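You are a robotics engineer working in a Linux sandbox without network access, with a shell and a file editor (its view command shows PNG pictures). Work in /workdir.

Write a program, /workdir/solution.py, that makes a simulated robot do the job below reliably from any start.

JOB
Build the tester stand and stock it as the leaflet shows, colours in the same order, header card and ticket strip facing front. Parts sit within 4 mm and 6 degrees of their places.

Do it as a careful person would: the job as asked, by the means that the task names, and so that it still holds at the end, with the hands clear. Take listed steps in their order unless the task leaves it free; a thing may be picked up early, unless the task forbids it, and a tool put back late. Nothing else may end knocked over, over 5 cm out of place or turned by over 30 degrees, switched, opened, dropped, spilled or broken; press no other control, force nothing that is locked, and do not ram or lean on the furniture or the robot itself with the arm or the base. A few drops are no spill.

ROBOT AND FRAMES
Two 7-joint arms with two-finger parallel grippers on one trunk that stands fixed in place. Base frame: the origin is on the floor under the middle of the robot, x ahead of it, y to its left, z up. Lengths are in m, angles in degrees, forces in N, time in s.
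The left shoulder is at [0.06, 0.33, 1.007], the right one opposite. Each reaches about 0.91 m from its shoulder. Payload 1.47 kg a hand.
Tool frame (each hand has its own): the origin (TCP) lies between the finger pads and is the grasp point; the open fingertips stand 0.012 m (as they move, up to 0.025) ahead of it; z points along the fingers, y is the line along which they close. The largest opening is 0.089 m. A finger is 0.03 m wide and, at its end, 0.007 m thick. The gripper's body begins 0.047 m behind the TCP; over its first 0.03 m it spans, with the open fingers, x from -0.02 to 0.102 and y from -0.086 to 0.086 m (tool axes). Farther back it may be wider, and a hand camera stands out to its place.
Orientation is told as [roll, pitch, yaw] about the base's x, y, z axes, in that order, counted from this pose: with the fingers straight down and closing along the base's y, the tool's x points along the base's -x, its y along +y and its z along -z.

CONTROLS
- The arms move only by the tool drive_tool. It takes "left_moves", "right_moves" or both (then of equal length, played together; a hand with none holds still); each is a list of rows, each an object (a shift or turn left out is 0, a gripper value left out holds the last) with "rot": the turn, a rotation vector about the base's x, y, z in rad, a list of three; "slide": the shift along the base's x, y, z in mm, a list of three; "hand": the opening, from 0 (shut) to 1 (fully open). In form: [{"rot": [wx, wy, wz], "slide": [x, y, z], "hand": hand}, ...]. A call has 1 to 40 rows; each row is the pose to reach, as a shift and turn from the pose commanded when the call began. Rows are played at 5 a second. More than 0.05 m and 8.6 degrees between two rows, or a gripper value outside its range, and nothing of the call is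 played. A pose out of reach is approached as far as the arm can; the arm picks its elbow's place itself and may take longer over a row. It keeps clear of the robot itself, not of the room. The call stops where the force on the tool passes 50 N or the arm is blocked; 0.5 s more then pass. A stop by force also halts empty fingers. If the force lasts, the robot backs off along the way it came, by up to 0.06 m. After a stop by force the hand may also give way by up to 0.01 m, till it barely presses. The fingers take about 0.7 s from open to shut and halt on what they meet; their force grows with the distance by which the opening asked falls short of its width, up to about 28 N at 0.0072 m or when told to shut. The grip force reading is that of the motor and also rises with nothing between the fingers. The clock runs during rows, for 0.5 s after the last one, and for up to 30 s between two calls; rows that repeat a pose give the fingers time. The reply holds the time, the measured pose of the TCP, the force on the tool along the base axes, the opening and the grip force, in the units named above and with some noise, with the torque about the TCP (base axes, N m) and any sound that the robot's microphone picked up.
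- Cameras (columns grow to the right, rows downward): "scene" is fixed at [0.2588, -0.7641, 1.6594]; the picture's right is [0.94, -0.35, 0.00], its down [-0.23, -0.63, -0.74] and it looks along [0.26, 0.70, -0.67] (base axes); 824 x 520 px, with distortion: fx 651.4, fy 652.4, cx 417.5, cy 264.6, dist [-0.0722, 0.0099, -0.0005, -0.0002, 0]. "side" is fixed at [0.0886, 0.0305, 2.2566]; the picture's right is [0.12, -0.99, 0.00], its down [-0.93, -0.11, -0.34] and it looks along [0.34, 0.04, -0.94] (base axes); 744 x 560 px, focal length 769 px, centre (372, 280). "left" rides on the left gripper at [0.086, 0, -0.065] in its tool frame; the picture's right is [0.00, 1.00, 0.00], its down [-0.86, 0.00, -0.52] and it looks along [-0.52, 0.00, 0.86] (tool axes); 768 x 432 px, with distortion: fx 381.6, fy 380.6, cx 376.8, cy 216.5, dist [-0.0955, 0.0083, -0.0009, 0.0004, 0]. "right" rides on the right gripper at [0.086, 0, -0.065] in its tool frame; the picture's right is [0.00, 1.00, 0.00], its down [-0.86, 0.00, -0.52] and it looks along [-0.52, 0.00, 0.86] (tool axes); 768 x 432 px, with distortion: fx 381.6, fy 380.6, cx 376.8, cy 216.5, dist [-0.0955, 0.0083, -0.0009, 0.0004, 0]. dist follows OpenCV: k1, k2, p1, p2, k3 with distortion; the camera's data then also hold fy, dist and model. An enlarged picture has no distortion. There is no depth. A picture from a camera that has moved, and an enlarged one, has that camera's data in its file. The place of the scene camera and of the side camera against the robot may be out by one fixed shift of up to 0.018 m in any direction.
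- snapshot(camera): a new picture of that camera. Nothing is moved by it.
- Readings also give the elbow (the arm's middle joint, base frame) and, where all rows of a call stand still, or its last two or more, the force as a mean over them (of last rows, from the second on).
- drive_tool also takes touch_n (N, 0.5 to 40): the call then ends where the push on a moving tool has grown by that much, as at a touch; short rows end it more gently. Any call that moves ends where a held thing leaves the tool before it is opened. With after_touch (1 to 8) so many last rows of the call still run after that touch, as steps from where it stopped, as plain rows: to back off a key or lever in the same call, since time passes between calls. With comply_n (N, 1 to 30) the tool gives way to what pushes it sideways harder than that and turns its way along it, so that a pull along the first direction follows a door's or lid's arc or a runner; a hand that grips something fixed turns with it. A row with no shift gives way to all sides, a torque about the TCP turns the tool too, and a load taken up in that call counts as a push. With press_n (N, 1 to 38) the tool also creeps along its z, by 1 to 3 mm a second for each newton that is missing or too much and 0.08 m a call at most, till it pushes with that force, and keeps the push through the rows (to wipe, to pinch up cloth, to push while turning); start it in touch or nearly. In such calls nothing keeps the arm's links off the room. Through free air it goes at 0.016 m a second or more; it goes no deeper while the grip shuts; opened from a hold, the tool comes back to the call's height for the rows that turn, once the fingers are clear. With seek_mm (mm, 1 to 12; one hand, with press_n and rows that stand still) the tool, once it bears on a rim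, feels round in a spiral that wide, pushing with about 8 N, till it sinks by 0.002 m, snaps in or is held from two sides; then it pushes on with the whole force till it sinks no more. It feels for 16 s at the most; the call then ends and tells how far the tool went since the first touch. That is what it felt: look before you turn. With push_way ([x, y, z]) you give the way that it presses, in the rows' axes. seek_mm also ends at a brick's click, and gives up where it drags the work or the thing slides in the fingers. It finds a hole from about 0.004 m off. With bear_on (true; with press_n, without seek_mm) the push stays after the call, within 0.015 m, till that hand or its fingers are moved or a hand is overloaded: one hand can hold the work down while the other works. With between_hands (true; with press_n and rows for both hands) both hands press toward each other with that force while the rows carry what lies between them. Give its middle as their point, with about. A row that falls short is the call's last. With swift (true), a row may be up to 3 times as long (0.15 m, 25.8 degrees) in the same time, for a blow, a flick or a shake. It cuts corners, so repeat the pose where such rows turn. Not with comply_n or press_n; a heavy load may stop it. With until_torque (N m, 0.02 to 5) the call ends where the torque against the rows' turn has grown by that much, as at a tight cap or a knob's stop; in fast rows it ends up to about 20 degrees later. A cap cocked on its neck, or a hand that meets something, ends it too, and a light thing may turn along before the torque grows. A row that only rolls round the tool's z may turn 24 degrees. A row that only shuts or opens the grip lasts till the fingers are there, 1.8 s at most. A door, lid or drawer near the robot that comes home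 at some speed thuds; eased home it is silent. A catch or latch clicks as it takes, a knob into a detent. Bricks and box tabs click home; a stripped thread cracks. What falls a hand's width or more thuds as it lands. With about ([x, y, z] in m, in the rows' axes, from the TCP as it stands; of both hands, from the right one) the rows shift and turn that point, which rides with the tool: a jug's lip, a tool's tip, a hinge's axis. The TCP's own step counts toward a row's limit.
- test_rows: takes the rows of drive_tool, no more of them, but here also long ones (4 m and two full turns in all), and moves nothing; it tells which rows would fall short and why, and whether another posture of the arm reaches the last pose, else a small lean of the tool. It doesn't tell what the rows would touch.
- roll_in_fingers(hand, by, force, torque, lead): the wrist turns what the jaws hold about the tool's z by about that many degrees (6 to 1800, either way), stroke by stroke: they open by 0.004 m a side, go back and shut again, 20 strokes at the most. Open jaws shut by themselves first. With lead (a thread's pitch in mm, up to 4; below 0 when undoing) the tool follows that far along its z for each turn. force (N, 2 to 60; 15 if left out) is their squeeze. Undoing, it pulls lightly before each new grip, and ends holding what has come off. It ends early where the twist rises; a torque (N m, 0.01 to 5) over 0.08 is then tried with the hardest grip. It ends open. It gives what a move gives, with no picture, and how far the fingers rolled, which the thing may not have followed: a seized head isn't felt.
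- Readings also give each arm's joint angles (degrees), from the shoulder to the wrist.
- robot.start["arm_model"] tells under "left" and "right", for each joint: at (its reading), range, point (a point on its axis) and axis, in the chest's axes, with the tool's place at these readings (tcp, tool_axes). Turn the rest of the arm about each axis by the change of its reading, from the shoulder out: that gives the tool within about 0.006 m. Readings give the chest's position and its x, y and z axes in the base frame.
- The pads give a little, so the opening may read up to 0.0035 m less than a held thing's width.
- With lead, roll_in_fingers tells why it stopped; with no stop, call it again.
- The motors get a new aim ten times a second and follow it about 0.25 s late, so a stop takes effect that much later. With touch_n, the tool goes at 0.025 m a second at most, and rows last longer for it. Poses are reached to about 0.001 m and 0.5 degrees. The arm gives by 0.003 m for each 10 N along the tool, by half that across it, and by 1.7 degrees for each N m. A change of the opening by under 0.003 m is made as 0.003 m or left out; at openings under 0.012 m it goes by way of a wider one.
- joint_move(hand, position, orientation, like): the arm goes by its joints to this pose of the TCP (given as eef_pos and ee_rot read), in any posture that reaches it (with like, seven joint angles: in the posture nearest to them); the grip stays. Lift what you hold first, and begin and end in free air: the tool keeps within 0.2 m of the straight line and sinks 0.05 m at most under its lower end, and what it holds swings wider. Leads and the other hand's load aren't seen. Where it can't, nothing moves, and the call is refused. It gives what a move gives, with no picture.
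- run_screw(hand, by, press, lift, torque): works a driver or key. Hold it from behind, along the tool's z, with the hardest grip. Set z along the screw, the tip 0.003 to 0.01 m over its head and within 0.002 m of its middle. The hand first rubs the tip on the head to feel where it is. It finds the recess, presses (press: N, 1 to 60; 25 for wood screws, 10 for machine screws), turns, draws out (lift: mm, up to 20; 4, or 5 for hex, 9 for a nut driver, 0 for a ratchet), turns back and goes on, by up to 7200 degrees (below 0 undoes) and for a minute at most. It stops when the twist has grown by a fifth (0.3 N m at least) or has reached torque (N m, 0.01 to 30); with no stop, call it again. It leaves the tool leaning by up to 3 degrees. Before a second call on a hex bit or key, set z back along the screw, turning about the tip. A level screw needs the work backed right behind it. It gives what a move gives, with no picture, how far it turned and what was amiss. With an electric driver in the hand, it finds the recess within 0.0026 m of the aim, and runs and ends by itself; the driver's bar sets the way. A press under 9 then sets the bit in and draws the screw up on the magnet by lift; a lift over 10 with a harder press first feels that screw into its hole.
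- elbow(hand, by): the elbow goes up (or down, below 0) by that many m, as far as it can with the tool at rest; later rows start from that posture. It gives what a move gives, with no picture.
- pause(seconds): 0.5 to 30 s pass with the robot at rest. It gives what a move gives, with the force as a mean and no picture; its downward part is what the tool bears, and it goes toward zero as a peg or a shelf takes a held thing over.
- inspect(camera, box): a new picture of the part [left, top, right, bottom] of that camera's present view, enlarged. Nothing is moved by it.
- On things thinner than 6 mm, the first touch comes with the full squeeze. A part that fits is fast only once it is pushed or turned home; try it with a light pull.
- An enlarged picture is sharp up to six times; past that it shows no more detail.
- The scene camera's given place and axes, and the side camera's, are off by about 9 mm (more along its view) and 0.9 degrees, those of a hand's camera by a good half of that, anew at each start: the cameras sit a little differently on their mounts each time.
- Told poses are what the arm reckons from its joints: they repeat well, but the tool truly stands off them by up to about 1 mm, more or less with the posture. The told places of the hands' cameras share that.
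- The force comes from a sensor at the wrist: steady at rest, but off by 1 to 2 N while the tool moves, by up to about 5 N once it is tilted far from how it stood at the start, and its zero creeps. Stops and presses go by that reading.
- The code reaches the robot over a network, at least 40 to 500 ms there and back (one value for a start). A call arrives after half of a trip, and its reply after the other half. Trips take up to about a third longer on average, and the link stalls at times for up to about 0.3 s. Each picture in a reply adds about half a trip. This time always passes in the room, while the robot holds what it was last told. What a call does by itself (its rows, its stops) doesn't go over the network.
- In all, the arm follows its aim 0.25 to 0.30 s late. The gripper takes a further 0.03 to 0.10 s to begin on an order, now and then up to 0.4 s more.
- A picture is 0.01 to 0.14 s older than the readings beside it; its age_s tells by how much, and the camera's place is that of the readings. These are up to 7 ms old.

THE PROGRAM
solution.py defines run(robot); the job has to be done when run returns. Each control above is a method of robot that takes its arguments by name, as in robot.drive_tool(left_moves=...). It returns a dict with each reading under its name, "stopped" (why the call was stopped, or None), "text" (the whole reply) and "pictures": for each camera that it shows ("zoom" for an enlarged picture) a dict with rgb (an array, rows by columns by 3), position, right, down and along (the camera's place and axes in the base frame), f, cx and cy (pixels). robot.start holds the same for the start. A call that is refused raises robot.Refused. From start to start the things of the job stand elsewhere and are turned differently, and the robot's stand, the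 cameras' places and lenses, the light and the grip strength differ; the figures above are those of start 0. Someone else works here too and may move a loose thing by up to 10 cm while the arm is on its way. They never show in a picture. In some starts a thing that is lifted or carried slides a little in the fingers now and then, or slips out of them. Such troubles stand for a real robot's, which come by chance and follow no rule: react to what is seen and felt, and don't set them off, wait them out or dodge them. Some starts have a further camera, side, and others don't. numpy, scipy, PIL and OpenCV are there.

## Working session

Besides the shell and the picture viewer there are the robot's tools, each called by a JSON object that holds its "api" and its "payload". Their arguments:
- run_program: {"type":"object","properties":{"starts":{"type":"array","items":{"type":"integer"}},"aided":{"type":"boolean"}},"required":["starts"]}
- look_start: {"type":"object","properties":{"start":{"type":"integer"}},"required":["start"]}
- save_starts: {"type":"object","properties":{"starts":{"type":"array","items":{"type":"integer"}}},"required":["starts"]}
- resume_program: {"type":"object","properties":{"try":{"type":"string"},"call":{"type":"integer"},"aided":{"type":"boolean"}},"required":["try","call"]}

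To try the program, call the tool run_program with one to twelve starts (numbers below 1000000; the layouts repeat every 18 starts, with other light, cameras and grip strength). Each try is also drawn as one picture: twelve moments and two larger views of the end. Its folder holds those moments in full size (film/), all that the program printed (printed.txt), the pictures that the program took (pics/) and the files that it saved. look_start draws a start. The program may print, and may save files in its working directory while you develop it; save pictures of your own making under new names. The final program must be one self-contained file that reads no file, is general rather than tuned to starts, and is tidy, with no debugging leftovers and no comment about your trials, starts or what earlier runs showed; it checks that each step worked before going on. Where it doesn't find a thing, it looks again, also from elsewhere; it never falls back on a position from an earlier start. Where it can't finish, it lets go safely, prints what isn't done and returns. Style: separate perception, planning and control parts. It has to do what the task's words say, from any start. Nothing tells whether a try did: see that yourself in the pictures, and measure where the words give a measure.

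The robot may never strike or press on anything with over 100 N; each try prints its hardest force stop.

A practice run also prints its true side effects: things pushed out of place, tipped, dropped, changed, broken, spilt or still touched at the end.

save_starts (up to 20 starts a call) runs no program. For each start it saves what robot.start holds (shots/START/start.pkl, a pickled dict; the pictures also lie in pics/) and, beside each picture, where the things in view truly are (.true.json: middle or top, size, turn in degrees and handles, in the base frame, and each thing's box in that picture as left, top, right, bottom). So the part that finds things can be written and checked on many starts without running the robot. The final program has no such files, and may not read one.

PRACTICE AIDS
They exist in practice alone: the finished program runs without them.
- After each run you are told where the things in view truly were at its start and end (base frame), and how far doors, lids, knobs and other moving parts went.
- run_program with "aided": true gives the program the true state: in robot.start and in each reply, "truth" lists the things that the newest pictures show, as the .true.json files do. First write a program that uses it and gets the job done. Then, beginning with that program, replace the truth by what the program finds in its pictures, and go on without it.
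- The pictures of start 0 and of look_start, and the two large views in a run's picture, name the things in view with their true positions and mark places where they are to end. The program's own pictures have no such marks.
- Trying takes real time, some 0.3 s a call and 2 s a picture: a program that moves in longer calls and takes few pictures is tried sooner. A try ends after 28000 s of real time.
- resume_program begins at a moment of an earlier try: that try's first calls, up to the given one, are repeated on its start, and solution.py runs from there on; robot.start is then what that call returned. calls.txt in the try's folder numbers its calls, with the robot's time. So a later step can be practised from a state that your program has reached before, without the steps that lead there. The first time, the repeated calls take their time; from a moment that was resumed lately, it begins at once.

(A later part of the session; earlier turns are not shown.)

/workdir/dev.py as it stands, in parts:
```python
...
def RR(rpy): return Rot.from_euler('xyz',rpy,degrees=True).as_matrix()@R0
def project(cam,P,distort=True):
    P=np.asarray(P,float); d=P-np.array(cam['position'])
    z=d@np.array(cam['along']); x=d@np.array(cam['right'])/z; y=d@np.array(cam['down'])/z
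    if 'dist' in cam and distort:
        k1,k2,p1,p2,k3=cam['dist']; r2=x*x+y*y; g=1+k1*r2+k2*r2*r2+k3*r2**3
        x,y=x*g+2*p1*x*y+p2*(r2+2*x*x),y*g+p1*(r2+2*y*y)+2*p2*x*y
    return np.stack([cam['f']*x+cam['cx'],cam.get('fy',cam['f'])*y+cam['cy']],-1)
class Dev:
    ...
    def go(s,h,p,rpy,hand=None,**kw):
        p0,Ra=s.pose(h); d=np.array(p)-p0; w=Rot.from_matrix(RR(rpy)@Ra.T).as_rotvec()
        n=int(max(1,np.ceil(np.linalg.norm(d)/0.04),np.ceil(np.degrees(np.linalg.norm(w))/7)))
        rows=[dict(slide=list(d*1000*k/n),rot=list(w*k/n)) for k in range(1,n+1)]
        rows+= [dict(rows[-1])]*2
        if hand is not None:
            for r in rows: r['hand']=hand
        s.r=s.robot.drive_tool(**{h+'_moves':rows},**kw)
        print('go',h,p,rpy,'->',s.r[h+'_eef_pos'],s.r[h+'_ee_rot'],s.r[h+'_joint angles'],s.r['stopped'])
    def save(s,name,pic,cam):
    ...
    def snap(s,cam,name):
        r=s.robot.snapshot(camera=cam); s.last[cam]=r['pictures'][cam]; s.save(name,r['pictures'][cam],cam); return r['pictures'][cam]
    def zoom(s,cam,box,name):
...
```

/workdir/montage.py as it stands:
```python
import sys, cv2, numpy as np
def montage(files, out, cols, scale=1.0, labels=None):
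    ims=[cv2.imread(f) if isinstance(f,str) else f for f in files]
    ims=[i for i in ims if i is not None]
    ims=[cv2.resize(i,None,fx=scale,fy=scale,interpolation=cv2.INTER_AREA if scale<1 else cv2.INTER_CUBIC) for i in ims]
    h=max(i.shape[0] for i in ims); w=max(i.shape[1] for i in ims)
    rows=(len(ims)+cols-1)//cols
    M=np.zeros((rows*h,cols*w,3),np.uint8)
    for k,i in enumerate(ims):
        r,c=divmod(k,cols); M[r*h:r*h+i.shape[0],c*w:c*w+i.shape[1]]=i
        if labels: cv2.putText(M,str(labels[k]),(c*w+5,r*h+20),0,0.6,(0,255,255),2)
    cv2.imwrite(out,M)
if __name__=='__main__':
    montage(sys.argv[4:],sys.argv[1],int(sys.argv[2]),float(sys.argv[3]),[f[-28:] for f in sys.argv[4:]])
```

```bash
cd /workdir/runs/004_start13; grep -E "^go|^time|row" printed.txt | cut -c1-200; python3 - <<'E'
import pickle,numpy as np,sys
np.set_printoptions(precision=4,suppress=True)
sys.path.insert(0,'/workdir')
from dev import *
for k in range(5):
    c=pickle.load(open(f'p_pl{k}.pkl','rb'))
    R=RR(c['rot'])
    print(R.T@(c['position']-np.array(c['tcp'])),R.T@c['right'],R.T@c['along'],c['age_s'])
E
python3 ../../montage.py ../../view/m1.png 2 1 p_pl0.png p_pl1.png p_pl2.png p_pl3.png p_plA.png p_plB.png
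```

```text
go left [0.58, 0.17, 0.95] [0, 10, 0] -> [0.5801, 0.1691, 0.9497] [0.0, 10.1, -0.1] [30.9, 24.1, -18.7, 87.7, 9.9, 79.4, -169.7] None
go left [0.6, 0.2, 0.93] [-15, 0, 90] -> [0.5998, 0.2004, 0.9305] [-15.1, -0.3, 90.2] [46.8, 10.5, -33.4, 117.1, 2.6, 39.6, -77.1] None
go left [0.6, 0.17, 0.93] [0, -20, 180] -> [0.5998, 0.17, 0.93] [0.1, -19.6, 179.9] [36.8, 42.7, -37.1, 67.4, 25.5, 97.0, 2.0] None
go left [0.56, 0.12, 0.93] [15, 0, 270] -> [0.5604, 0.1209, 0.9303] [15.2, -0.4, -90.1] [92.9, 20.9, -72.9, 118.8, 21.6, 42.1, 99.1] None
go left [0.5, 0.17, 0.9] [0, -10, 180] -> [0.5, 0.1688, 0.9] [-0.2, -9.8, 179.9] [66.8, 17.1, -52.1, 112.9, 17.1, 67.2, 6.5] None
time 7.779412269592285
go left [0.45, 0.12, 0.95] [0, 0, 90] -> [0.4497, 0.1202, 0.9499] [0.1, -0.2, 90.3] [70.3, -5.1, -40.9, 124.2, -4.1, 59.9, -58.2] None
go right [0.45, -0.2, 1.05] [0, 0, -90] -> [0.45, -0.2004, 1.0505] [-0.2, 0.0, -90.2] [64.4, -17.7, -39.9, 116.6, -11.4, 77.6, -61.4] None
go right [0.45, -0.12, 0.95] [0, 0, -90] -> [0.4497, -0.12, 0.9496] [0.1, 0.1, -89.7] [67.4, -5.2, -38.2, 124.5, -3.7, 59.5, -59.1] None
right hand would fall short: row 2 (row 2: joint 7 at its end (1 is at the shoulder); short by 0.0 m and 52.0 degrees; another posture of the arm reaches the last pose)
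go left [0.45, 0.2, 0.95] [0, 0, 0] -> [0.4496, 0.2002, 0.9495] [-0.2, 0.3, -0.1] [79.5, -18.8, -56.8, 130.0, -17.5, 61.9, -147.5] None
go left [0.45, 0.2, 0.95] [0, 0, 0] -> [0.4507, 0.2005, 0.9508] [0.0, -0.2, 0.0] [79.2, -19.0, -56.5, 130.1, -18.0, 61.7, -147.1] None
go left [0.45, 0.2, 0.95] [0, 0, 0] -> [0.4499, 0.1996, 0.9494] [0.3, 0.0, 0.0] [79.4, -18.6, -56.5, 130.0, -17.9, 61.8, -147.0] None
go left [0.45, 0.2, 0.95] [0, 0, 0] -> [0.4502, 0.2, 0.9504] [-0.1, 0.1, 0.0] [79.4, -18.8, -56.6, 129.9, -17.6, 61.9, -147.3] None
go left [0.45, 0.2, 0.95] [0, 0, 0] -> [0.4499, 0.2, 0.9495] [-0.1, 0.1, 0.0] [79.4, -18.7, -56.7, 130.0, -17.6, 61.7, -147.3] None
[ 0.0858  0.0002 -0.0643] [ 0.0005  1.     -0.    ] [-0.518   0.0003  0.8554] 0.03
[ 0.0862 -0.0006 -0.0643] [0.0007 1.     0.0002] [-0.5176  0.0002  0.8556] 0.056
[ 0.0866  0.0001 -0.0647] [ 0.0014  1.     -0.0007] [-0.5161  0.0013  0.8566] 0.055
[ 0.086   0.0003 -0.0649] [ 0.0013  1.     -0.0001] [-0.5169  0.0008  0.8561] 0.05
[ 0.0868 -0.0001 -0.0645] [ 0.0007  1.     -0.0012] [-0.5162  0.0013  0.8565] 0.033
```

View /workdir/view/m1.png

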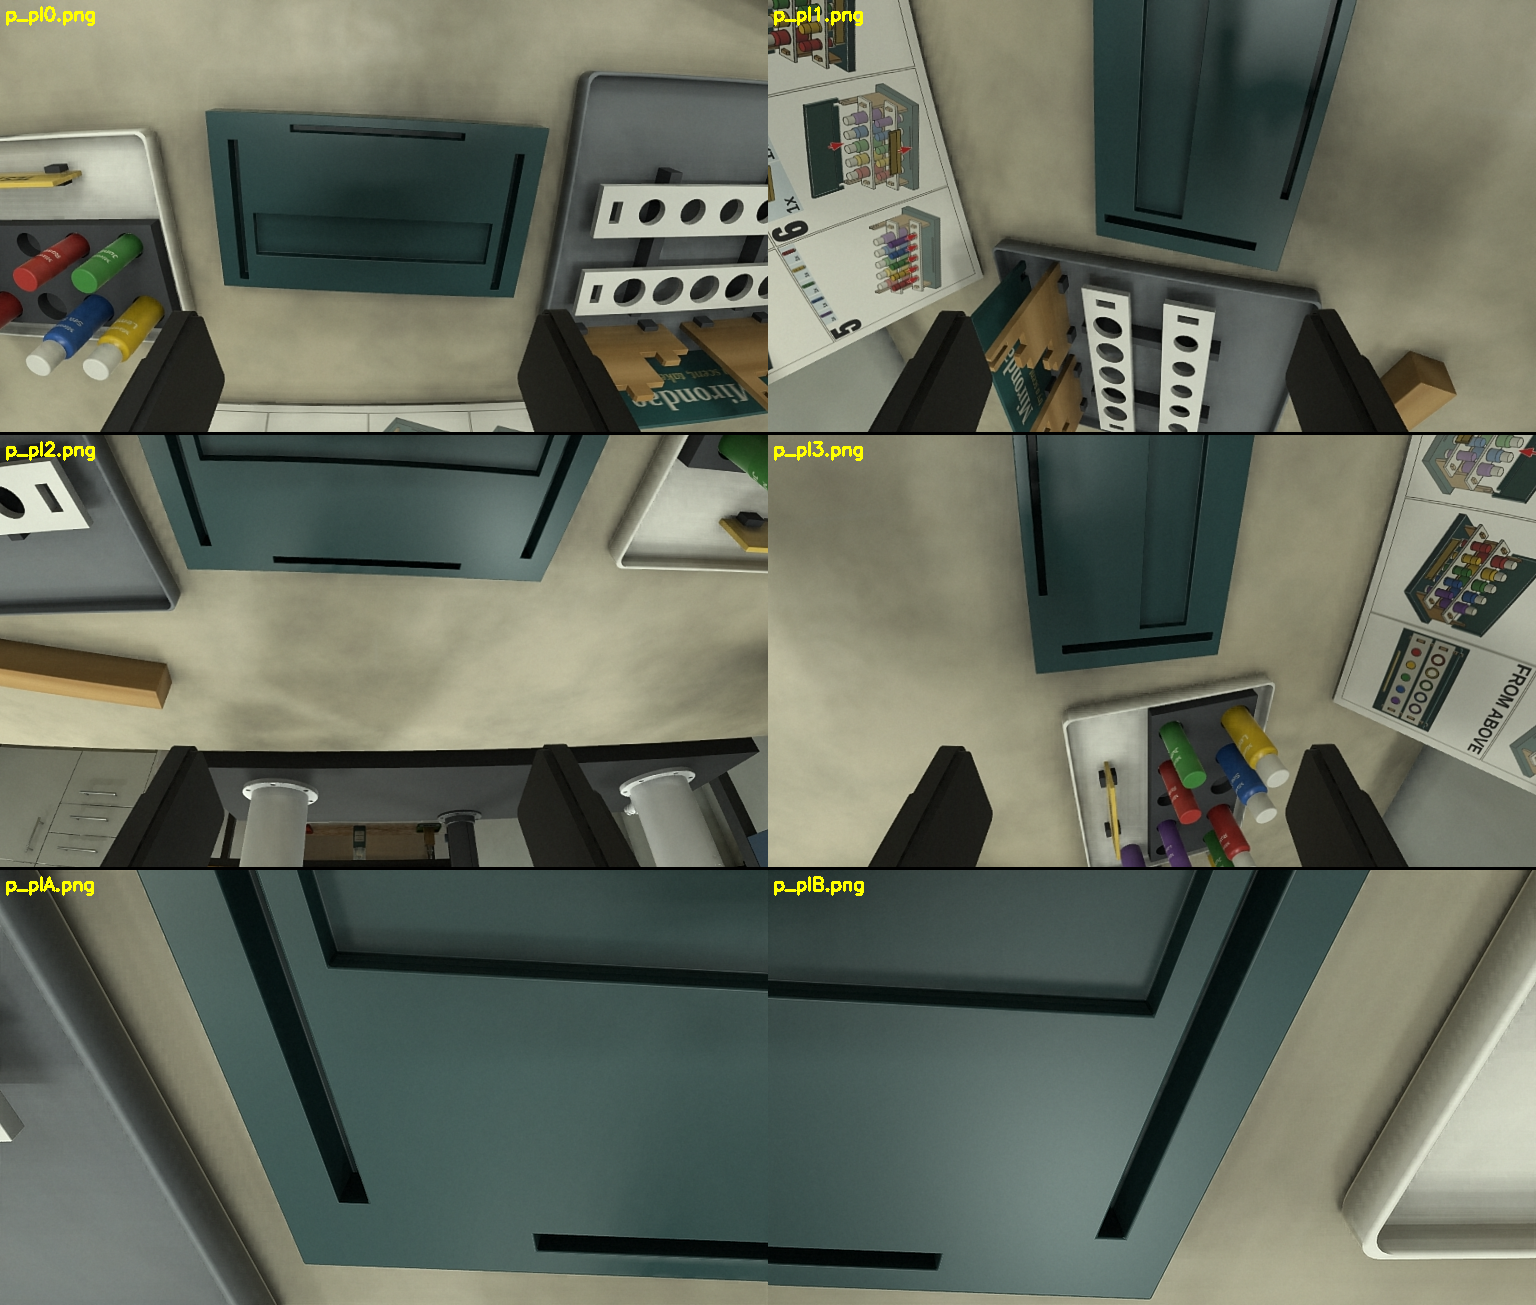

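```bash
cd /workdir; cat >> dev.py <<'E'
LOG=open('log.txt','w') if 'runs' in os.getcwd() else None
def log(*a):
    print(*a,file=LOG,flush=True)
E
sed -i "s/        print('go'/        log('go'/" dev.py
cat > solution.py <<'E'
import sys; sys.path.insert(0,'/workdir')
from dev import *
np.set_printoptions(precision=4,suppress=True)
def run(robot):
    D=Dev(robot)
    def rd(tag):
        r=D.r; log(tag,r['t'],r['left_eef_pos'],r['left_ee_rot'],r['left_wrist_force'],r.get('left_mean force'))
    D.go('left',[0.48,0.15,0.95],[0,0,90]); rd('go')
    for k in range(4):
        r=robot.snapshot(camera='left'); log('   snap',r['text'][:60].replace('\n',' '),[k for k in r if k!='pictures'][:5],r['pictures']['left']['position'],r['pictures']['left']['along'])
        D.r=robot.pause(seconds=0.5); rd('pause')
    for step in [0,0,0.2,0.2,0.2,0.2,0.5,0.5,1,1,-0.2,-0.2,-0.5,-0.5,-1,-1,5,-5]:
        D.r=robot.drive_tool(left_moves=[dict(slide=[step,0,0])]); rd(f'x {step}')
    for step in [0.2,0.2,0.5,0.5,-0.5,-0.5,-1,-10,10,-20,20]:
        D.r=robot.drive_tool(left_moves=[dict(slide=[0,0,step])]*3); rd(f'z {step}')
        D.r=robot.pause(seconds=0.5); rd('    pause')
    for step in [0.1,0.1,0.3,-0.3,-0.3,1,-1]:
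        D.r=robot.drive_tool(left_moves=[dict(rot=[0,0,np.radians(step)])]*3); rd(f'yaw {step}')
    # gripper pictures
    D.go('left',[0.48,0.15,0.92],[0,0,0])
    D.go('right',[0.48,-0.25,1.0],[0,0,-120]); D.go('right',[0.48,-0.25,1.0],[0,0,-240]); D.go('right',[0.48,-0.12,0.95],[0,-59,-270])
    for yaw in (90,180):
      D.go('left',[0.48,0.15,0.92],[0,0,yaw])
      for k,h in enumerate([1,0.5,0.25,0]):
        D.r=robot.drive_tool(left_moves=[dict(hand=h)]);D.r=robot.pause(seconds=1); rd(f'hand {h} {D.r["left_width"]}')
        D.snap('right',f'g{yaw}_{k}'); 
        pickle.dump(D.r,open(f'r_g{yaw}_{k}.pkl','wb'))
E
```

```text
(no output)
```

{"api": "run_program", "payload": {"starts": [13], "aided": true}}

```text
start 13: the program ran to its end; ended at 110 s after 86 calls; force stops 0; side effects: none; picture: runs/005_start13/film.png
truly, at the start (base frame, m): stand plinth middle [0.608, 0.168, 0.749], turned -93.0 degrees; stand side middle [0.732, 0.518, 0.8], turned -90.0 degrees; stand side middle [0.732, 0.386, 0.8], turned -90.0 degrees; riser block middle [0.425, 0.46, 0.756], turned -104.0 degrees; small-hole shelf middle [0.606, 0.452, 0.763], turned -90.0 degrees; large-hole shelf middle [0.678, 0.452, 0.763], turned -90.0 degrees; header card middle [0.769, 0.452, 0.784], turned -90.0 degrees; ticket strip middle [0.576, -0.125, 0.76], turned -90.0 degrees; red tester bottle middle [0.696, -0.173, 0.789], turned -90.0 degrees; red lip balm middle [0.634, -0.077, 0.78], turned -90.0 degrees; yellow tester bottle middle [0.696, -0.029, 0.789], turned -90.0 degrees; yellow lip balm middle [0.708, -0.287, 0.774], turned 167.0 degrees; green tester bottle middle [0.696, -0.221, 0.789], turned -90.0 degrees; green lip balm middle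 [0.634, -0.029, 0.78], turned -90.0 degrees; blue tester bottle middle [0.696, -0.077, 0.789], turned -90.0 degrees; blue lip balm middle [0.625, -0.284, 0.774], turned -132.0 degrees
truly, at the end (base frame, m): stand plinth middle [0.608, 0.168, 0.749], turned -93.0 degrees; stand side middle [0.732, 0.518, 0.8], turned -90.0 degrees; stand side middle [0.732, 0.386, 0.8], turned -90.0 degrees; riser block middle [0.425, 0.46, 0.756], turned -104.0 degrees; small-hole shelf middle [0.606, 0.452, 0.763], turned -90.0 degrees; large-hole shelf middle [0.678, 0.452, 0.763], turned -90.0 degrees; header card middle [0.769, 0.452, 0.784], turned -90.0 degrees; ticket strip middle [0.576, -0.125, 0.76], turned -90.0 degrees; red tester bottle middle [0.696, -0.173, 0.789], turned -90.0 degrees; red lip balm middle [0.634, -0.077, 0.78], turned -90.0 degrees; yellow tester bottle middle [0.696, -0.029, 0.789], turned -90.0 degrees; yellow lip balm middle [0.708, -0.287, 0.774], turned 167.0 degrees; green tester bottle middle [0.696, -0.221, 0.789], turned -90.0 degrees; green lip balm middle [0.634, -0.029, 0.78], turned -90.0 degrees; blue tester bottle middle [0.696, -0.077, 0.789], turned -90.0 degrees; blue lip balm middle [0.625, -0.284, 0.774], turned -132.0 degrees
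```

```bash
cd /workdir/runs/005_start13; cat log.txt | cut -c1-170; python3 ../../montage.py ../../view/m1.png 2 1 p_g90_0.png p_g180_0.png p_g90_2.png p_g180_2.png
```

```text
go left [0.48, 0.15, 0.95] [0, 0, 90] -> [0.4799, 0.1495, 0.9505] [0.0, 0.0, 90.1] [31.9, -1.3, -8.6, 121.3, -0.3, 60.1, -66.5] None
go 3.6 [0.4799, 0.1495, 0.9505] [0.0, 0.0, 90.1] [-0.2, -0.1, 0.0] [-0.07, -0.21, 0.0]
   snap taken ['stopped', 'text', 'taken', 'truth'] [0.4805 0.0633 1.0148] [-0.0014  0.5174 -0.8558]
pause 5.1 [0.4798, 0.1495, 0.9506] [0.0, 0.0, 90.0] [-0.2, -0.1, 0.0] [-0.15, -0.19, 0.03]
   snap taken ['stopped', 'text', 'taken', 'truth'] [0.4805 0.0633 1.0149] [-0.0012  0.5174 -0.8558]
pause 6.5 [0.4798, 0.1495, 0.9505] [0.0, 0.0, 90.0] [-0.1, -0.2, 0.0] [-0.14, -0.21, 0.03]
   snap taken ['stopped', 'text', 'taken', 'truth'] [0.4805 0.0633 1.0149] [-0.0012  0.5174 -0.8558]
pause 7.9 [0.4798, 0.1495, 0.9505] [0.0, 0.0, 90.0] [-0.1, -0.2, 0.0] [-0.14, -0.25, 0.04]
   snap taken ['stopped', 'text', 'taken', 'truth'] [0.4805 0.0633 1.0149] [-0.0012  0.5174 -0.8558]
pause 9.2 [0.4798, 0.1495, 0.9505] [0.0, 0.0, 90.0] [-0.1, -0.3, 0.0] [-0.15, -0.27, 0.02]
x 0 10.1 [0.4798, 0.1495, 0.9505] [0.0, 0.0, 90.0] [-0.1, -0.2, 0.0] [-0.17, -0.25, 0.02]
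x 0 11.0 [0.4798, 0.1495, 0.9505] [0.0, 0.0, 90.0] [-0.1, -0.2, 0.0] [-0.16, -0.26, 0.04]
x 0.2 11.9 [0.4798, 0.1495, 0.9505] [0.0, 0.0, 90.0] [-0.1, -0.2, 0.0] None
x 0.2 12.8 [0.4798, 0.1495, 0.9505] [0.0, 0.0, 90.0] [-0.2, -0.2, 0.1] None
x 0.2 13.7 [0.4808, 0.1503, 0.9504] [0.0, 0.0, 90.0] [-0.2, -0.3, 0.0] None
x 0.2 14.6 [0.4807, 0.1502, 0.9503] [0.0, 0.0, 90.0] [-0.2, -0.4, 0.0] None
x 0.5 15.5 [0.4807, 0.1502, 0.9503] [0.0, 0.0, 90.0] [-0.1, -0.3, 0.1] None
x 0.5 16.4 [0.4822, 0.1496, 0.9505] [0.0, 0.0, 90.0] [-0.1, -0.4, 0.1] None
x 1 17.3 [0.4829, 0.1502, 0.9505] [0.0, 0.0, 90.0] [-0.1, -0.2, 0.0] None
x 1 18.2 [0.4834, 0.1491, 0.9504] [0.0, 0.0, 90.0] [-0.2, -0.2, 0.1] None
x -0.2 19.1 [0.4835, 0.1492, 0.9504] [0.0, 0.0, 90.0] [-0.2, -0.3, 0.0] None
x -0.2 20.0 [0.4835, 0.1492, 0.9504] [0.0, 0.0, 90.0] [-0.2, -0.2, 0.1] None
x -0.5 20.8 [0.4831, 0.1501, 0.9504] [0.0, 0.0, 90.0] [-0.1, -0.3, 0.0] None
x -0.5 21.7 [0.4821, 0.1496, 0.9503] [0.0, 0.0, 90.0] [0.0, -0.4, 0.0] None
x -1 22.6 [0.4814, 0.1493, 0.9506] [0.0, 0.0, 90.0] [0.0, -0.4, -0.1] None
x -1 23.5 [0.4807, 0.1504, 0.9503] [0.0, 0.0, 90.0] [0.0, -0.3, 0.0] None
x 5 24.4 [0.4854, 0.1499, 0.9496] [0.1, -0.1, 90.0] [-0.1, -0.4, 0.1] None
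x -5 25.3 [0.4807, 0.1493, 0.9499] [0.0, 0.0, 90.0] [-0.1, -0.4, 0.0] None
z 0.2 26.6 [0.481, 0.1495, 0.9507] [0.0, 0.0, 90.0] [-0.2, -0.5, 0.0] [-0.22, -0.4, 0.03]
    pause 27.7 [0.4809, 0.1495, 0.9507] [0.0, 0.0, 90.0] [-0.1, -0.4, -0.1] [-0.18, -0.41, -0.03]
z 0.2 29.0 [0.4809, 0.1495, 0.9507] [0.0, 0.0, 90.0] [-0.3, -0.4, 0.0] [-0.18, -0.42, -0.03]
    pause 30.2 [0.4809, 0.1495, 0.9507] [0.0, 0.0, 90.0] [-0.2, -0.3, -0.1] [-0.18, -0.4, -0.03]
z 0.5 31.4 [0.4809, 0.1495, 0.9507] [0.0, 0.0, 90.0] [-0.2, -0.4, 0.0] [-0.18, -0.39, -0.01]
    pause 32.6 [0.4809, 0.1495, 0.9507] [0.0, 0.0, 90.0] [-0.1, -0.4, 0.0] [-0.16, -0.39, -0.02]
z 0.5 33.9 [0.4809, 0.1497, 0.9518] [0.0, 0.0, 90.0] [-0.1, -0.4, 0.0] [-0.07, -0.46, -0.04]
    pause 35.1 [0.4808, 0.1497, 0.9517] [0.0, 0.0, 90.0] [-0.1, -0.4, -0.1] [-0.1, -0.42, -0.05]
z -0.5 36.3 [0.4807, 0.1496, 0.9506] [0.0, 0.0, 90.0] [0.0, -0.2, 0.0] [-0.01, -0.37, -0.03]
    pause 37.5 [0.4807, 0.1496, 0.9507] [0.0, 0.0, 90.0] [-0.1, -0.4, -0.1] [-0.02, -0.38, -0.06]
z -0.5 38.8 [0.4807, 0.1496, 0.9507] [0.0, 0.0, 90.0] [0.0, -0.4, -0.1] [-0.03, -0.38, -0.01]
    pause 40.0 [0.4807, 0.1496, 0.9506] [0.0, 0.0, 90.0] [-0.1, -0.4, 0.1] [-0.05, -0.36, 0.02]
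z -1 41.2 [0.4809, 0.1495, 0.9495] [0.0, 0.0, 90.0] [-0.1, -0.4, 0.0] [-0.11, -0.37, 0.14]
    pause 42.4 [0.4809, 0.1495, 0.9496] [0.0, 0.0, 90.0] [-0.1, -0.2, 0.1] [-0.11, -0.32, 0.13]
z -10 43.7 [0.4799, 0.1498, 0.9393] [0.0, 0.0, 90.0] [0.0, -0.3, 0.1] [-0.01, -0.47, -0.03]
    pause 44.8 [0.4799, 0.1498, 0.9394] [0.0, 0.0, 90.0] [0.0, -0.3, 0.1] [0.0, -0.3, 0.02]
z 10 46.1 [0.4808, 0.1497, 0.9497] [0.0, 0.0, 90.0] [0.0, -0.4, 0.1] [-0.01, -0.34, 0.16]
    pause 47.3 [0.4808, 0.1497, 0.9496] [0.0, 0.0, 90.0] [-0.1, -0.3, 0.1] [-0.05, -0.32, 0.1]
z -20 48.6 [0.4797, 0.1501, 0.9289] [0.1, -0.1, 90.0] [-0.1, -0.3, 0.2] [0.12, -0.38, -0.1]
    pause 49.7 [0.4798, 0.1501, 0.9291] [0.0, 0.0, 90.0] [0.0, -0.4, 0.2] [-0.02, -0.35, 0.19]
z 20 51.0 [0.4805, 0.1495, 0.9498] [0.0, 0.0, 90.0] [-0.1, -0.6, 0.2] [-0.25, -0.55, 0.46]
    pause 52.2 [0.4805, 0.1495, 0.9497] [0.0, 0.0, 90.0] [-0.1, -0.5, 0.2] [-0.06, -0.52, 0.19]
yaw 0.1 53.4 [0.4805, 0.1495, 0.9497] [0.0, 0.0, 90.0] [0.0, -0.5, 0.1] [-0.04, -0.51, 0.2]
yaw 0.1 54.7 [0.4805, 0.1495, 0.9497] [0.0, 0.0, 90.0] [0.0, -0.5, 0.2] [-0.03, -0.5, 0.18]
yaw 0.3 56.0 [0.4805, 0.1495, 0.9497] [0.0, 0.0, 90.5] [-0.1, -0.5, 0.1] [-0.01, -0.53, 0.13]
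yaw -0.3 57.3 [0.4805, 0.1495, 0.9497] [0.0, 0.0, 90.0] [0.1, -0.5, 0.1] [0.05, -0.58, 0.14]
yaw -0.3 58.6 [0.4805, 0.1495, 0.9497] [0.0, 0.0, 90.0] [-0.1, -0.6, 0.2] [0.03, -0.57, 0.15]
yaw 1 59.9 [0.4805, 0.1495, 0.9497] [0.0, 0.0, 91.0] [0.0, -0.5, 0.2] [0.03, -0.47, 0.14]
yaw -1 61.2 [0.4805, 0.1495, 0.9497] [0.0, 0.0, 90.0] [0.0, -0.5, 0.1] [-0.03, -0.46, 0.12]
go left [0.48, 0.15, 0.92] [0, 0, 0] -> [0.4799, 0.1508, 0.9198] [0.1, 0.1, 0.1] [30.1, 0.7, -7.0, 124.2, 0.0, 55.2, -156.8] None
go right [0.48, -0.25, 1.0] [0, 0, -120] -> [0.4798, -0.2501, 1.0005] [0.0, 0.0, -120.0] [57.6, -12.9, -43.2, 121.1, -9.4, 68.6, -41.4] None
go right [0.48, -0.25, 1.0] [0, 0, -240] -> [0.4801, -0.2502, 0.9995] [-0.1, 0.1, 120.2] [42.7, -10.8, -29.8, 121.5, -5.8, 67.8, 75.4] None
go right [0.48, -0.12, 0.95] [0, -59, -270] -> [0.4799, -0.1197, 0.9498] [0.2, -59.1, 89.5] [41.7, 1.8, -38.4, 132.3, 69.6, 67.6, 51.5] None
go left [0.48, 0.15, 0.92] [0, 0, 90] -> [0.4801, 0.1497, 0.9196] [0.2, -0.2, 89.6] [29.4, 0.9, -6.2, 124.0, 0.0, 55.4, -67.2] None
hand 1 0.0888 83.6 [0.4801, 0.1496, 0.9196] [0.2, -0.2, 89.5] [0.1, -0.6, 0.0] [0.03, -0.6, 0.01]
hand 0.5 0.044 86.7 [0.4801, 0.1496, 0.9196] [0.2, -0.2, 90.0] [0.0, -0.7, -0.1] [0.06, -0.58, 0.0]
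hand 0.25 0.0226 89.9 [0.4801, 0.1496, 0.9196] [0.2, -0.2, 90.0] [0.0, -0.6, 0.0] [0.06, -0.61, -0.04]
hand 0 0.0 93.1 [0.4801, 0.1496, 0.9196] [0.2, -0.2, 90.0] [0.1, -0.6, -0.1] [0.05, -0.61, -0.05]
go left [0.48, 0.15, 0.92] [0, 0, 180] -> [0.4796, 0.1498, 0.9205] [-0.3, -0.1, 179.9] [28.7, 0.7, -5.4, 124.1, -0.2, 55.4, 23.3] None
hand 1 0.0888 100.4 [0.4796, 0.1498, 0.9205] [-0.3, -0.1, 179.8] [0.0, -0.6, 0.0] [0.02, -0.53, -0.05]
hand 0.5 0.044 103.6 [0.4796, 0.1498, 0.9205] [-0.3, -0.1, 179.8] [0.0, -0.5, -0.1] [0.02, -0.55, -0.06]
hand 0.25 0.0226 106.6 [0.4796, 0.1498, 0.9205] [-0.3, -0.1, 179.8] [0.1, -0.6, -0.1] [0.05, -0.59, -0.06]
hand 0 0.0 109.6 [0.4796, 0.1498, 0.9205] [-0.3, -0.1, 179.8] [0.1, -0.5, -0.1] [0.1, -0.58, -0.04]
```

View /workdir/view/m1.png

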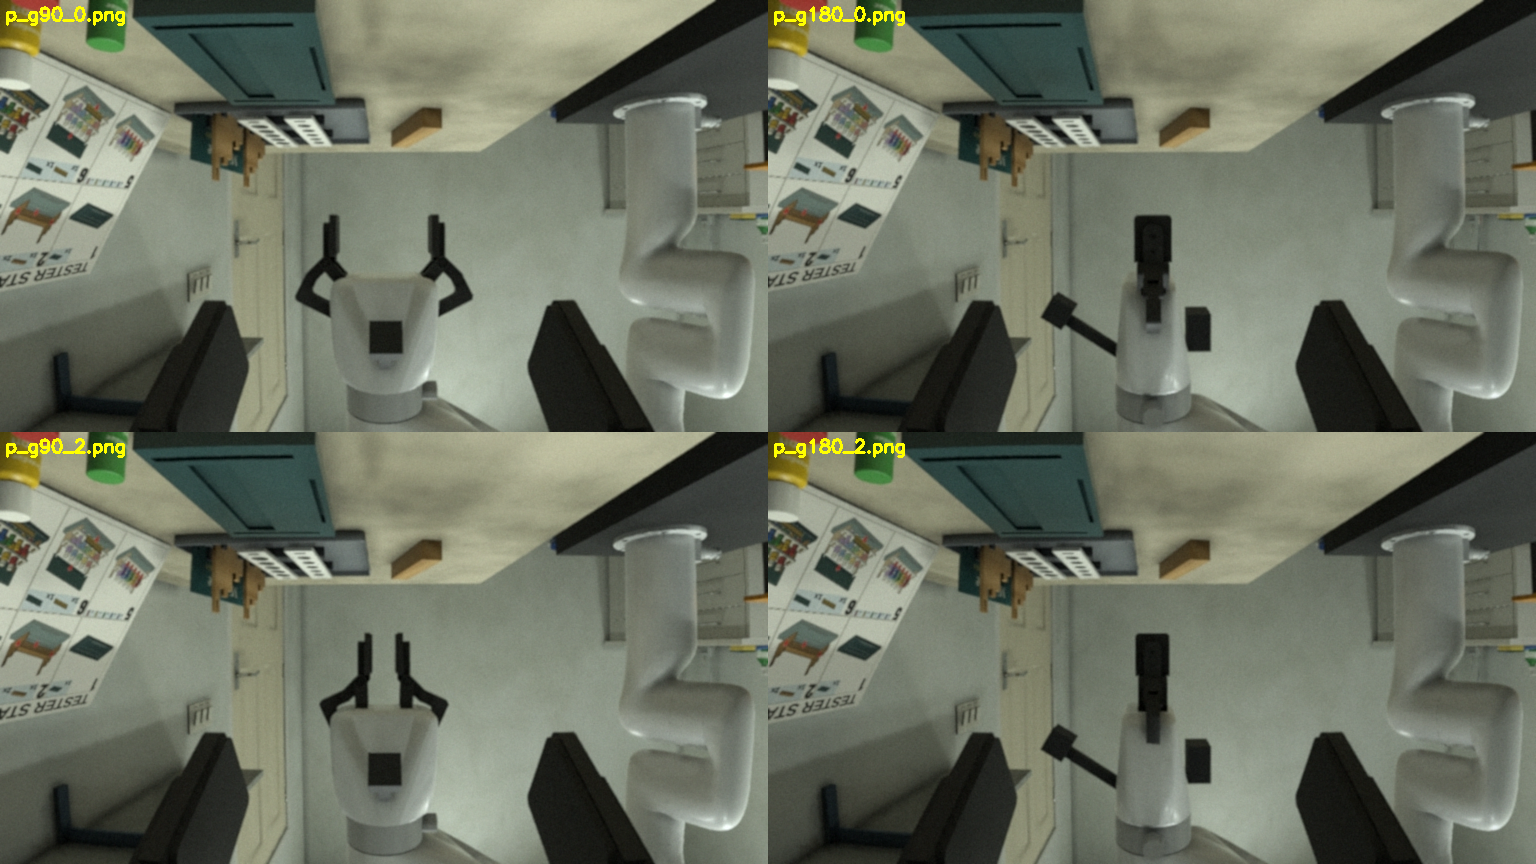

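```bash
cd /workdir; cat > rect.py <<'E'
import numpy as np, cv2, pickle
from dev import project, RR
def rectify(cam,O,U,V,ur,vr,s=4,grid=10,gain=1.0):
    """plane O+u*U+v*V (u,v in mm), s px/mm; v up"""
    u=np.arange(ur[0],ur[1],1/s)+0.5/s; v=np.arange(vr[1],vr[0],-1/s)-0.5/s
    uu,vv=np.meshgrid(u,v); P=np.array(O)+uu[...,None]*np.array(U)/1000+vv[...,None]*np.array(V)/1000
    q=(project(cam,P)-0.5).astype(np.float32)
    im=cv2.remap(cam['rgb'][...,::-1].copy(),q[...,0],q[...,1],cv2.INTER_CUBIC)
    im=np.clip(255*(im/255.)**(1/gain),0,255).astype(np.uint8)
    if grid:
        ov=im.copy()
        for a in range(int(np.ceil(ur[0]/grid))*grid,int(ur[1])+1,grid):
            x=int(round((a-ur[0])*s)); cv2.line(ov,(x,0),(x,im.shape[0]),(0,255,255),1)
        for a in range(int(np.ceil(vr[0]/grid))*grid,int(vr[1])+1,grid):
            y=int(round((vr[1]-a)*s)); cv2.line(ov,(0,y),(im.shape[1],y),(0,255,255),1)
        im=cv2.addWeighted(im,0.75,ov,0.25,0)
        for a in range(int(np.ceil(ur[0]/grid))*grid,int(ur[1])+1,grid*2):
            cv2.putText(im,str(a),(int((a-ur[0])*s)-8,12),0,0.4,(0,0,255),1)
        for a in range(int(np.ceil(vr[0]/grid))*grid,int(vr[1])+1,grid*2):
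            cv2.putText(im,str(a),(0,int((vr[1]-a)*s)+4),0,0.4,(0,0,255),1)
    return im
E
python3 - <<'E'
import sys; sys.path.insert(0,'/workdir')
from rect import *
from montage import montage
ims=[]
for n in ['g90_0','g90_1','g90_2','g90_3','g180_0','g180_3']:
    c=pickle.load(open(f'/workdir/runs/005_start13/p_{n}.pkl','rb')); r=pickle.load(open(f'/workdir/runs/005_start13/r_{n}.pkl','rb'))
    ims.append(rectify(c,r['left_eef_pos'],[1,0,0],[0,0,1],(-110,110),(-40,160),s=2.6,gain=1.5))
montage(ims,'/workdir/view/m1.png',3)
E
```

```text
(no output)
```

View /workdir/view/m1.png

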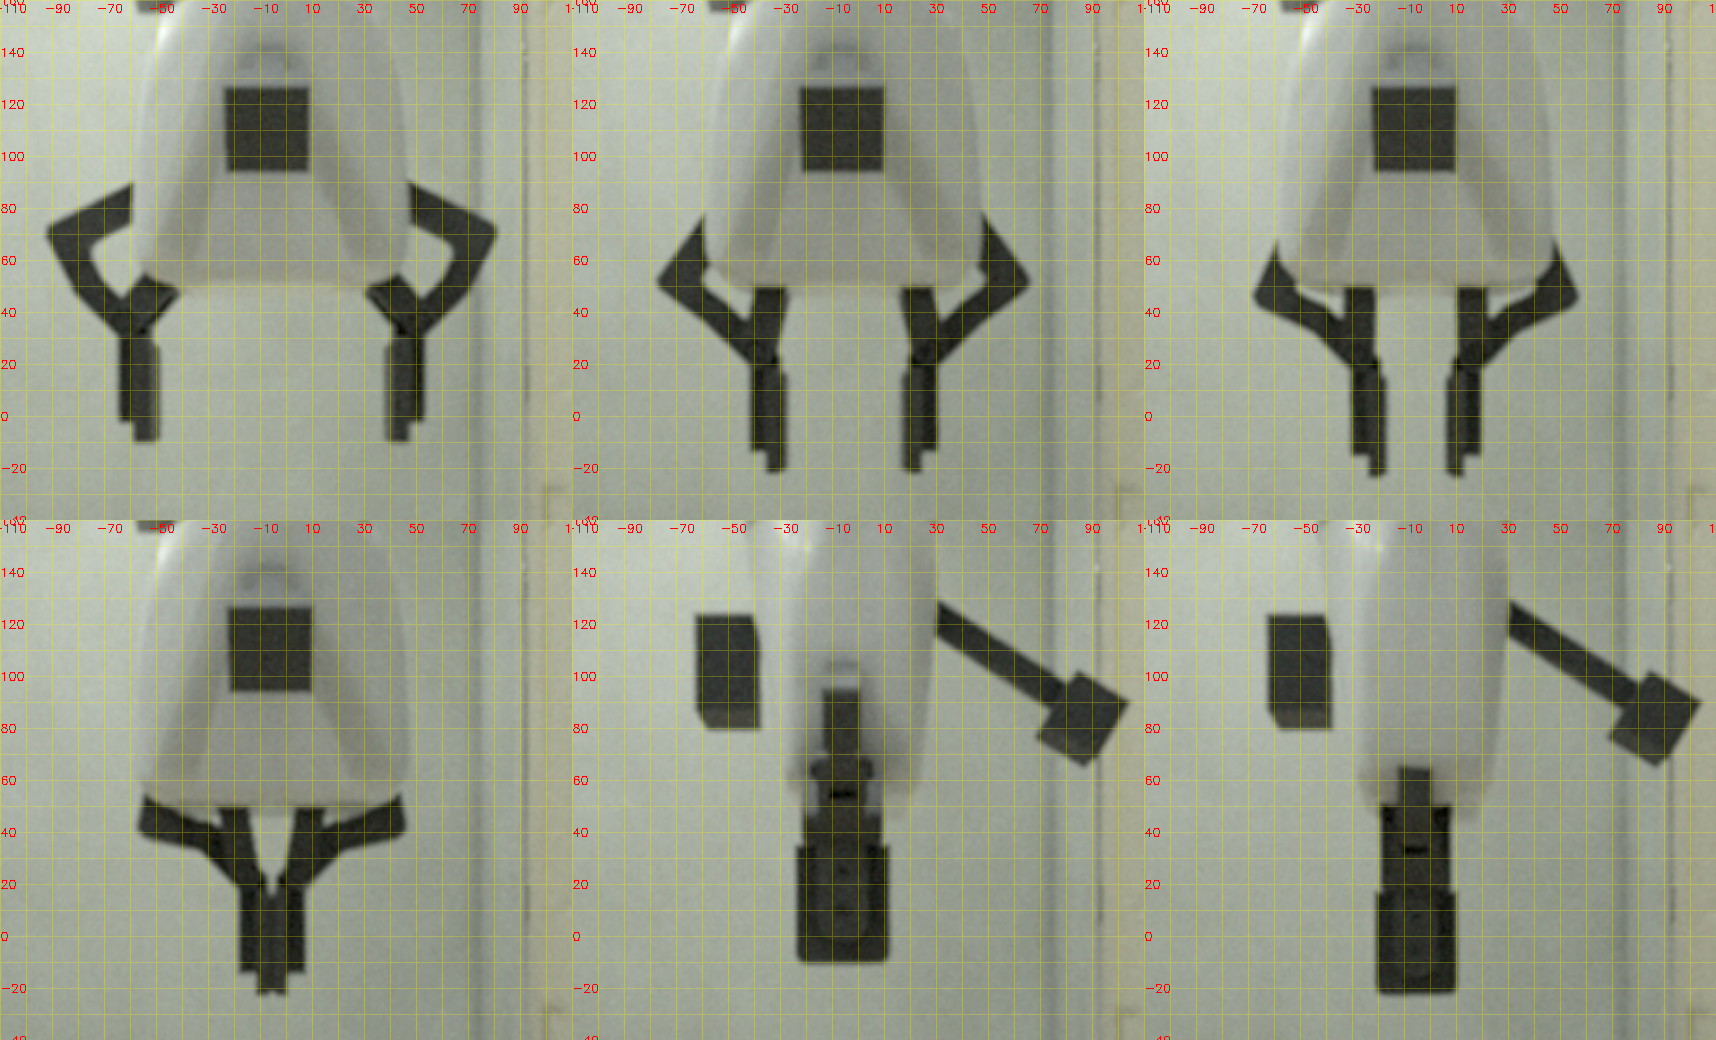

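```bash
mkdir -p /workdir/src; cd /workdir; cat > src/10_geometry.py <<'E'
# ======================================================================================
# Geometry (all lengths in mm, poses as 4 x 4 matrices)
# ======================================================================================

X, Y, Z = np.eye(3)


def unit(v):
    v = np.asarray(v, float)
    return v / np.maximum(np.linalg.norm(v, axis=-1, keepdims=True), 1e-12)


def frame(rotation=np.eye(3), origin=(0, 0, 0)):
    pose = np.eye(4)
    pose[:3, :3], pose[:3, 3] = rotation, origin
    return pose


def shift(x=0.0, y=0.0, z=0.0):
    return frame(origin=(x, y, z))


def turn(axis, degrees):
    return frame(Rotation.from_rotvec(np.radians(degrees) * unit(axis)).as_matrix())


def flat(x, y, z, yaw):
    """An upright pose at this place."""
    return shift(x, y, z) @ turn(Z, yaw)


def inverse(pose):
    back = pose[:3, :3].T
    return frame(back, -back @ pose[:3, 3])


def carry(pose, points):
    return np.asarray(points, float) @ pose[:3, :3].T + pose[:3, 3]


def twisted(pose, slide, rotvec, centre):
    """The pose after a turn about a point and a shift, both given in base axes."""
    rotation = Rotation.from_rotvec(rotvec).as_matrix()
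    return frame(rotation, centre - rotation @ centre + slide) @ pose


def rotvec_between(start, goal):
    return Rotation.from_matrix(goal[:3, :3] @ start[:3, :3].T).as_rotvec()


def angle_between(start, goal):
    return np.degrees(np.linalg.norm(rotvec_between(start, goal)))


def distance(a, b):
    return np.linalg.norm(a[:3, 3] - b[:3, 3])


def yaw_of(pose):
    return np.degrees(np.arctan2(pose[1, 0], pose[0, 0]))


def tilt_of(pose):
    return np.degrees(np.arccos(np.clip(pose[2, 2], -1, 1)))


def wrap(degrees, period=360.0):
    return (degrees + period / 2) % period - period / 2
E
cat > src/00_head.py <<'E'
import itertools

import cv2
import numpy as np
from scipy.ndimage import gaussian_filter1d
from scipy.spatial.transform import Rotation

E
cat > meas.py <<'E'
import sys; sys.path.insert(0,'/workdir')
from rect import *
from scipy.optimize import least_squares
from scipy.ndimage import map_coordinates, gaussian_filter1d
from scipy.spatial.transform import Rotation
def edgefit(cam,segs,T,rng=(12,6,3,2),free=6):
    """segs: list of (p0,p1) in m in part frame. returns T"""
    im=cam['rgb'].astype(float)
    P=[];Q=[]
    for a,b in segs:
        a=np.array(a,float);b=np.array(b,float); n=max(4,int(np.linalg.norm(b-a)/0.001))
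        for t in np.linspace(.08,.92,n): P.append(a+(b-a)*t); Q.append(a+(b-a)*(t+1e-3))
    P=np.array(P);Q=np.array(Q)
    for L in rng:
        uv=project(cam,P@T[:3,:3].T+T[:3,3]); t=project(cam,Q@T[:3,:3].T+T[:3,3])-uv; t/=np.linalg.norm(t,axis=1)[:,None]; n=t[:,::-1]*[1,-1]
        s=np.arange(-L-3,L+3.01,.25); S=uv[:,None]+s[None,:,None]*n[:,None]-0.5
        pr=np.stack([map_coordinates(im[...,c],[S[...,1],S[...,0]],order=1) for c in range(3)],-1)
        g=np.linalg.norm(gaussian_filter1d(pr,3,axis=1,order=1),axis=2); g[:,np.abs(s)>L]=0
        k=g.argmax(1); q=uv+s[k][:,None]*n
        ok=(uv[:,0]>5)&(uv[:,1]>5)&(uv[:,0]<im.shape[1]-5)&(uv[:,1]<im.shape[0]-5)
        def mk(x):
            U=T.copy(); U[:3,:3]=Rotation.from_rotvec(x[3:]).as_matrix()@T[:3,:3]; U[:3,3]+=x[:3]; return U
        def res(x):
            U=mk(x); return (((project(cam,P@U[:3,:3].T+U[:3,3])-q)*n).sum(1))[ok]
        r=least_squares(res,np.zeros(6),loss='cauchy',f_scale=L/6,x_scale=[1e-3]*3+[1e-2]*3); T=mk(r.x)
    print('med res',np.median(np.abs(r.fun)),T[:3,3],Rotation.from_matrix(T[:3,:3]).as_euler('xyz',degrees=True))
    return T
def mkT(p,yaw):
    T=np.eye(4); T[:3,:3]=Rotation.from_euler('z',yaw,degrees=True).as_matrix(); T[:3,3]=p; return T
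def rectsegs(a,b): 
    c=[(-a,-b,0),(a,-b,0),(a,b,0),(-a,b,0)]; return [(c[i],c[(i+1)%4]) for i in range(4)]
def profile(cam,T,a,b,thr=3,w=1.0):
    """edges along the line a->b (mm, part frame)"""
    a=np.array(a,float);b=np.array(b,float); L=np.linalg.norm(b-a); s=np.arange(0,L,.02); d=(b-a)/L
    e=np.cross(d,[0,0,1]) if abs(d[2])<.5 and len(a)==3 else np.zeros(3)
    pr=0
    for o in np.linspace(-w,w,7):
        P=(a+s[:,None]*d+o*e)/1000; uv=project(cam,P@T[:3,:3].T+T[:3,3])-.5
        pr=pr+np.stack([map_coordinates(cam['rgb'][...,c].astype(float),[uv[:,1],uv[:,0]],order=1) for c in range(3)],-1)/7
    g=gaussian_filter1d(pr,10,axis=0,order=1)/0.02; m=np.linalg.norm(g,axis=1)
    ax=np.abs(d).argmax()
    return [(round(float((a+s[i]*d)[ax]),2),int(g[i].sum()/1.7)) for i in range(1,len(s)-1) if m[i]>m[i-1] and m[i]>=m[i+1] and m[i]>thr]
E
python3 - <<'E'
import sys; sys.path.insert(0,'/workdir')
from meas import *
from montage import montage
np.set_printoptions(precision=4,suppress=True)
L=lambda f:pickle.load(open('/workdir/runs/'+f+'.pkl','rb'))
ims=[]
for f,T0 in [('004_start13/p_pl0',mkT([.608,.168,.758],-93)),('003_start0/p_plinth',mkT([.645,.16,.758],31))]:
    c=L(f); T=edgefit(c,rectsegs(.12,.07),T0,rng=(16,10,6,3,2))
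    ims.append(rectify(c,T[:3,3],T[:3,0],T[:3,1],(-130,130),(-80,80),s=3.4,gain=1.6))
    print('x',profile(c,T,(-125,20,0),(125,20,0),12,5))
    print('x',profile(c,T,(-125,-60.5,0),(125,-60.5,0),12,1))
    print('y',profile(c,T,(0,-75,0),(0,75,0),10,8))
    print('y',profile(c,T,(-102,-75,0),(-102,75,0),12,1))
    print('y',profile(c,T,(102,-75,0),(102,75,0),12,1))
for f,T0 in [('003_start0/p_shelfS',mkT([.617,.442,.766],-91)),('003_start0/p_shelfL',mkT([.689,.442,.766],-91))]:
    c=L(f); T=edgefit(c,rectsegs(.116,.021),T0,rng=(25,16,10,6,3,2))
    ims.append(rectify(c,T[:3,3],T[:3,0],T[:3,1],(-130,130),(-30,30),s=3.4))
    print('x',profile(c,T,(-125,0,0),(125,0,0),30,.5))
    for x in (-102,0,102): print('y',profile(c,T,(x,-25,0),(x,25,0),30,.5))
montage(ims,'/workdir/view/m1.png',2)
E
```

```text
med res 0.21565906962813292 [0.6052 0.1673 0.7623] [  1.1851  -0.1521 -92.9797]
x [(-119.46, -56), (-105.24, -68), (-100.24, 17), (-97.96, 37), (-90.4, -59), (-88.12, 29), (88.52, -34), (90.66, 51), (98.06, -57), (100.82, -20), (105.22, 57), (119.44, 117)]
x [(-120.44, -67), (-61.04, -44), (-58.44, 18), (58.92, -32), (61.26, 59), (120.76, 120), (121.64, -9)]
y [(-70.02, -53), (-68.38, -10), (-67.26, 31), (-61.28, -61), (-57.24, -74), (-55.26, 81), (5.36, -15), (37.86, -35), (40.7, 60), (41.82, -19), (70.0, 63)]
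y [(-69.92, -38), (-67.92, -26), (-48.54, -79), (63.2, 80), (64.22, -20), (69.88, 61)]
y [(-69.9, -63), (-67.88, -20), (-48.46, -71), (63.04, 63), (70.46, 96)]
med res 0.2290327845562899 [0.6401 0.1604 0.7657] [-3.7919  0.1552 30.5665]
x [(-120.2, -87), (-106.1, -68), (-98.9, 62), (-91.1, -65), (-88.08, 33), (90.9, 17), (98.48, -34), (105.5, 39), (119.94, 38)]
x [(-117.06, -85), (-58.98, -63), (60.24, 49), (77.04, -15), (91.98, -22)]
y [(-70.02, -91), (-63.24, -62), (-58.76, 53), (0.0, -61), (3.0, 51), (34.84, 12), (63.78, -22), (69.92, 70), (72.5, 12)]
y [(-70.08, -78), (-52.04, -58), (56.84, 75), (63.8, -25), (69.96, 58)]
y [(56.76, 33), (63.82, -15), (69.96, 39)]
med res 0.007094184772822252 [0.615  0.44   0.7724] [ -1.2146   0.0725 -90.7041]
x [(-116.06, 288), (-106.16, -248), (-104.02, -97), (-98.04, 311), (-82.94, -274), (-81.26, -96), (-61.34, 332), (-46.98, -236), (-46.0, -143), (-25.36, 337), (-10.88, -257), (10.68, 282), (25.08, -293), (45.68, 112), (46.74, 294), (61.1, -323), (81.08, 109), (82.84, 286), (97.94, -379), (103.94, 44), (106.08, 301), (115.96, -249), (116.8, -291)]
y [(-21.02, 262), (-8.86, -329), (8.12, 125), (8.84, 240), (20.88, -286)]
y [(-20.96, 287), (-10.84, -395), (-9.18, 33), (10.08, 121), (10.84, 209), (20.94, -274)]
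y [(-21.02, 263), (-8.88, -346), (8.84, 257), (9.48, -37), (20.96, -255)]
med res 0.0015519144032183775 [0.6874 0.4375 0.772 ] [ -0.3613   0.0316 -90.7934]
x [(-116.02, 272), (-106.14, -223), (-104.04, -103), (-98.06, 312), (-86.14, -208), (-84.2, -75), (-58.1, 257), (-50.1, -167), (-48.84, -124), (-22.06, 264), (-13.68, -133), (14.02, 194), (22.0, -256), (48.78, 144), (50.08, 242), (58.02, -303), (84.18, 78), (86.18, 287), (98.12, -375), (104.06, 53), (106.26, 297), (113.78, -545)]
y [(-22.5, 178), (-20.96, 163), (-8.9, -337), (6.74, 148), (8.8, 168), (20.98, -276)]
y [(-24.32, -31), (-22.5, 160), (-20.96, 173), (-14.06, -302), (11.82, 119), (13.94, 118), (21.04, -226)]
y [(-24.28, -46), (-22.54, 132), (-21.1, 232), (-8.86, -340), (6.74, 86), (8.88, 256), (9.48, -41), (21.0, -243)]
```

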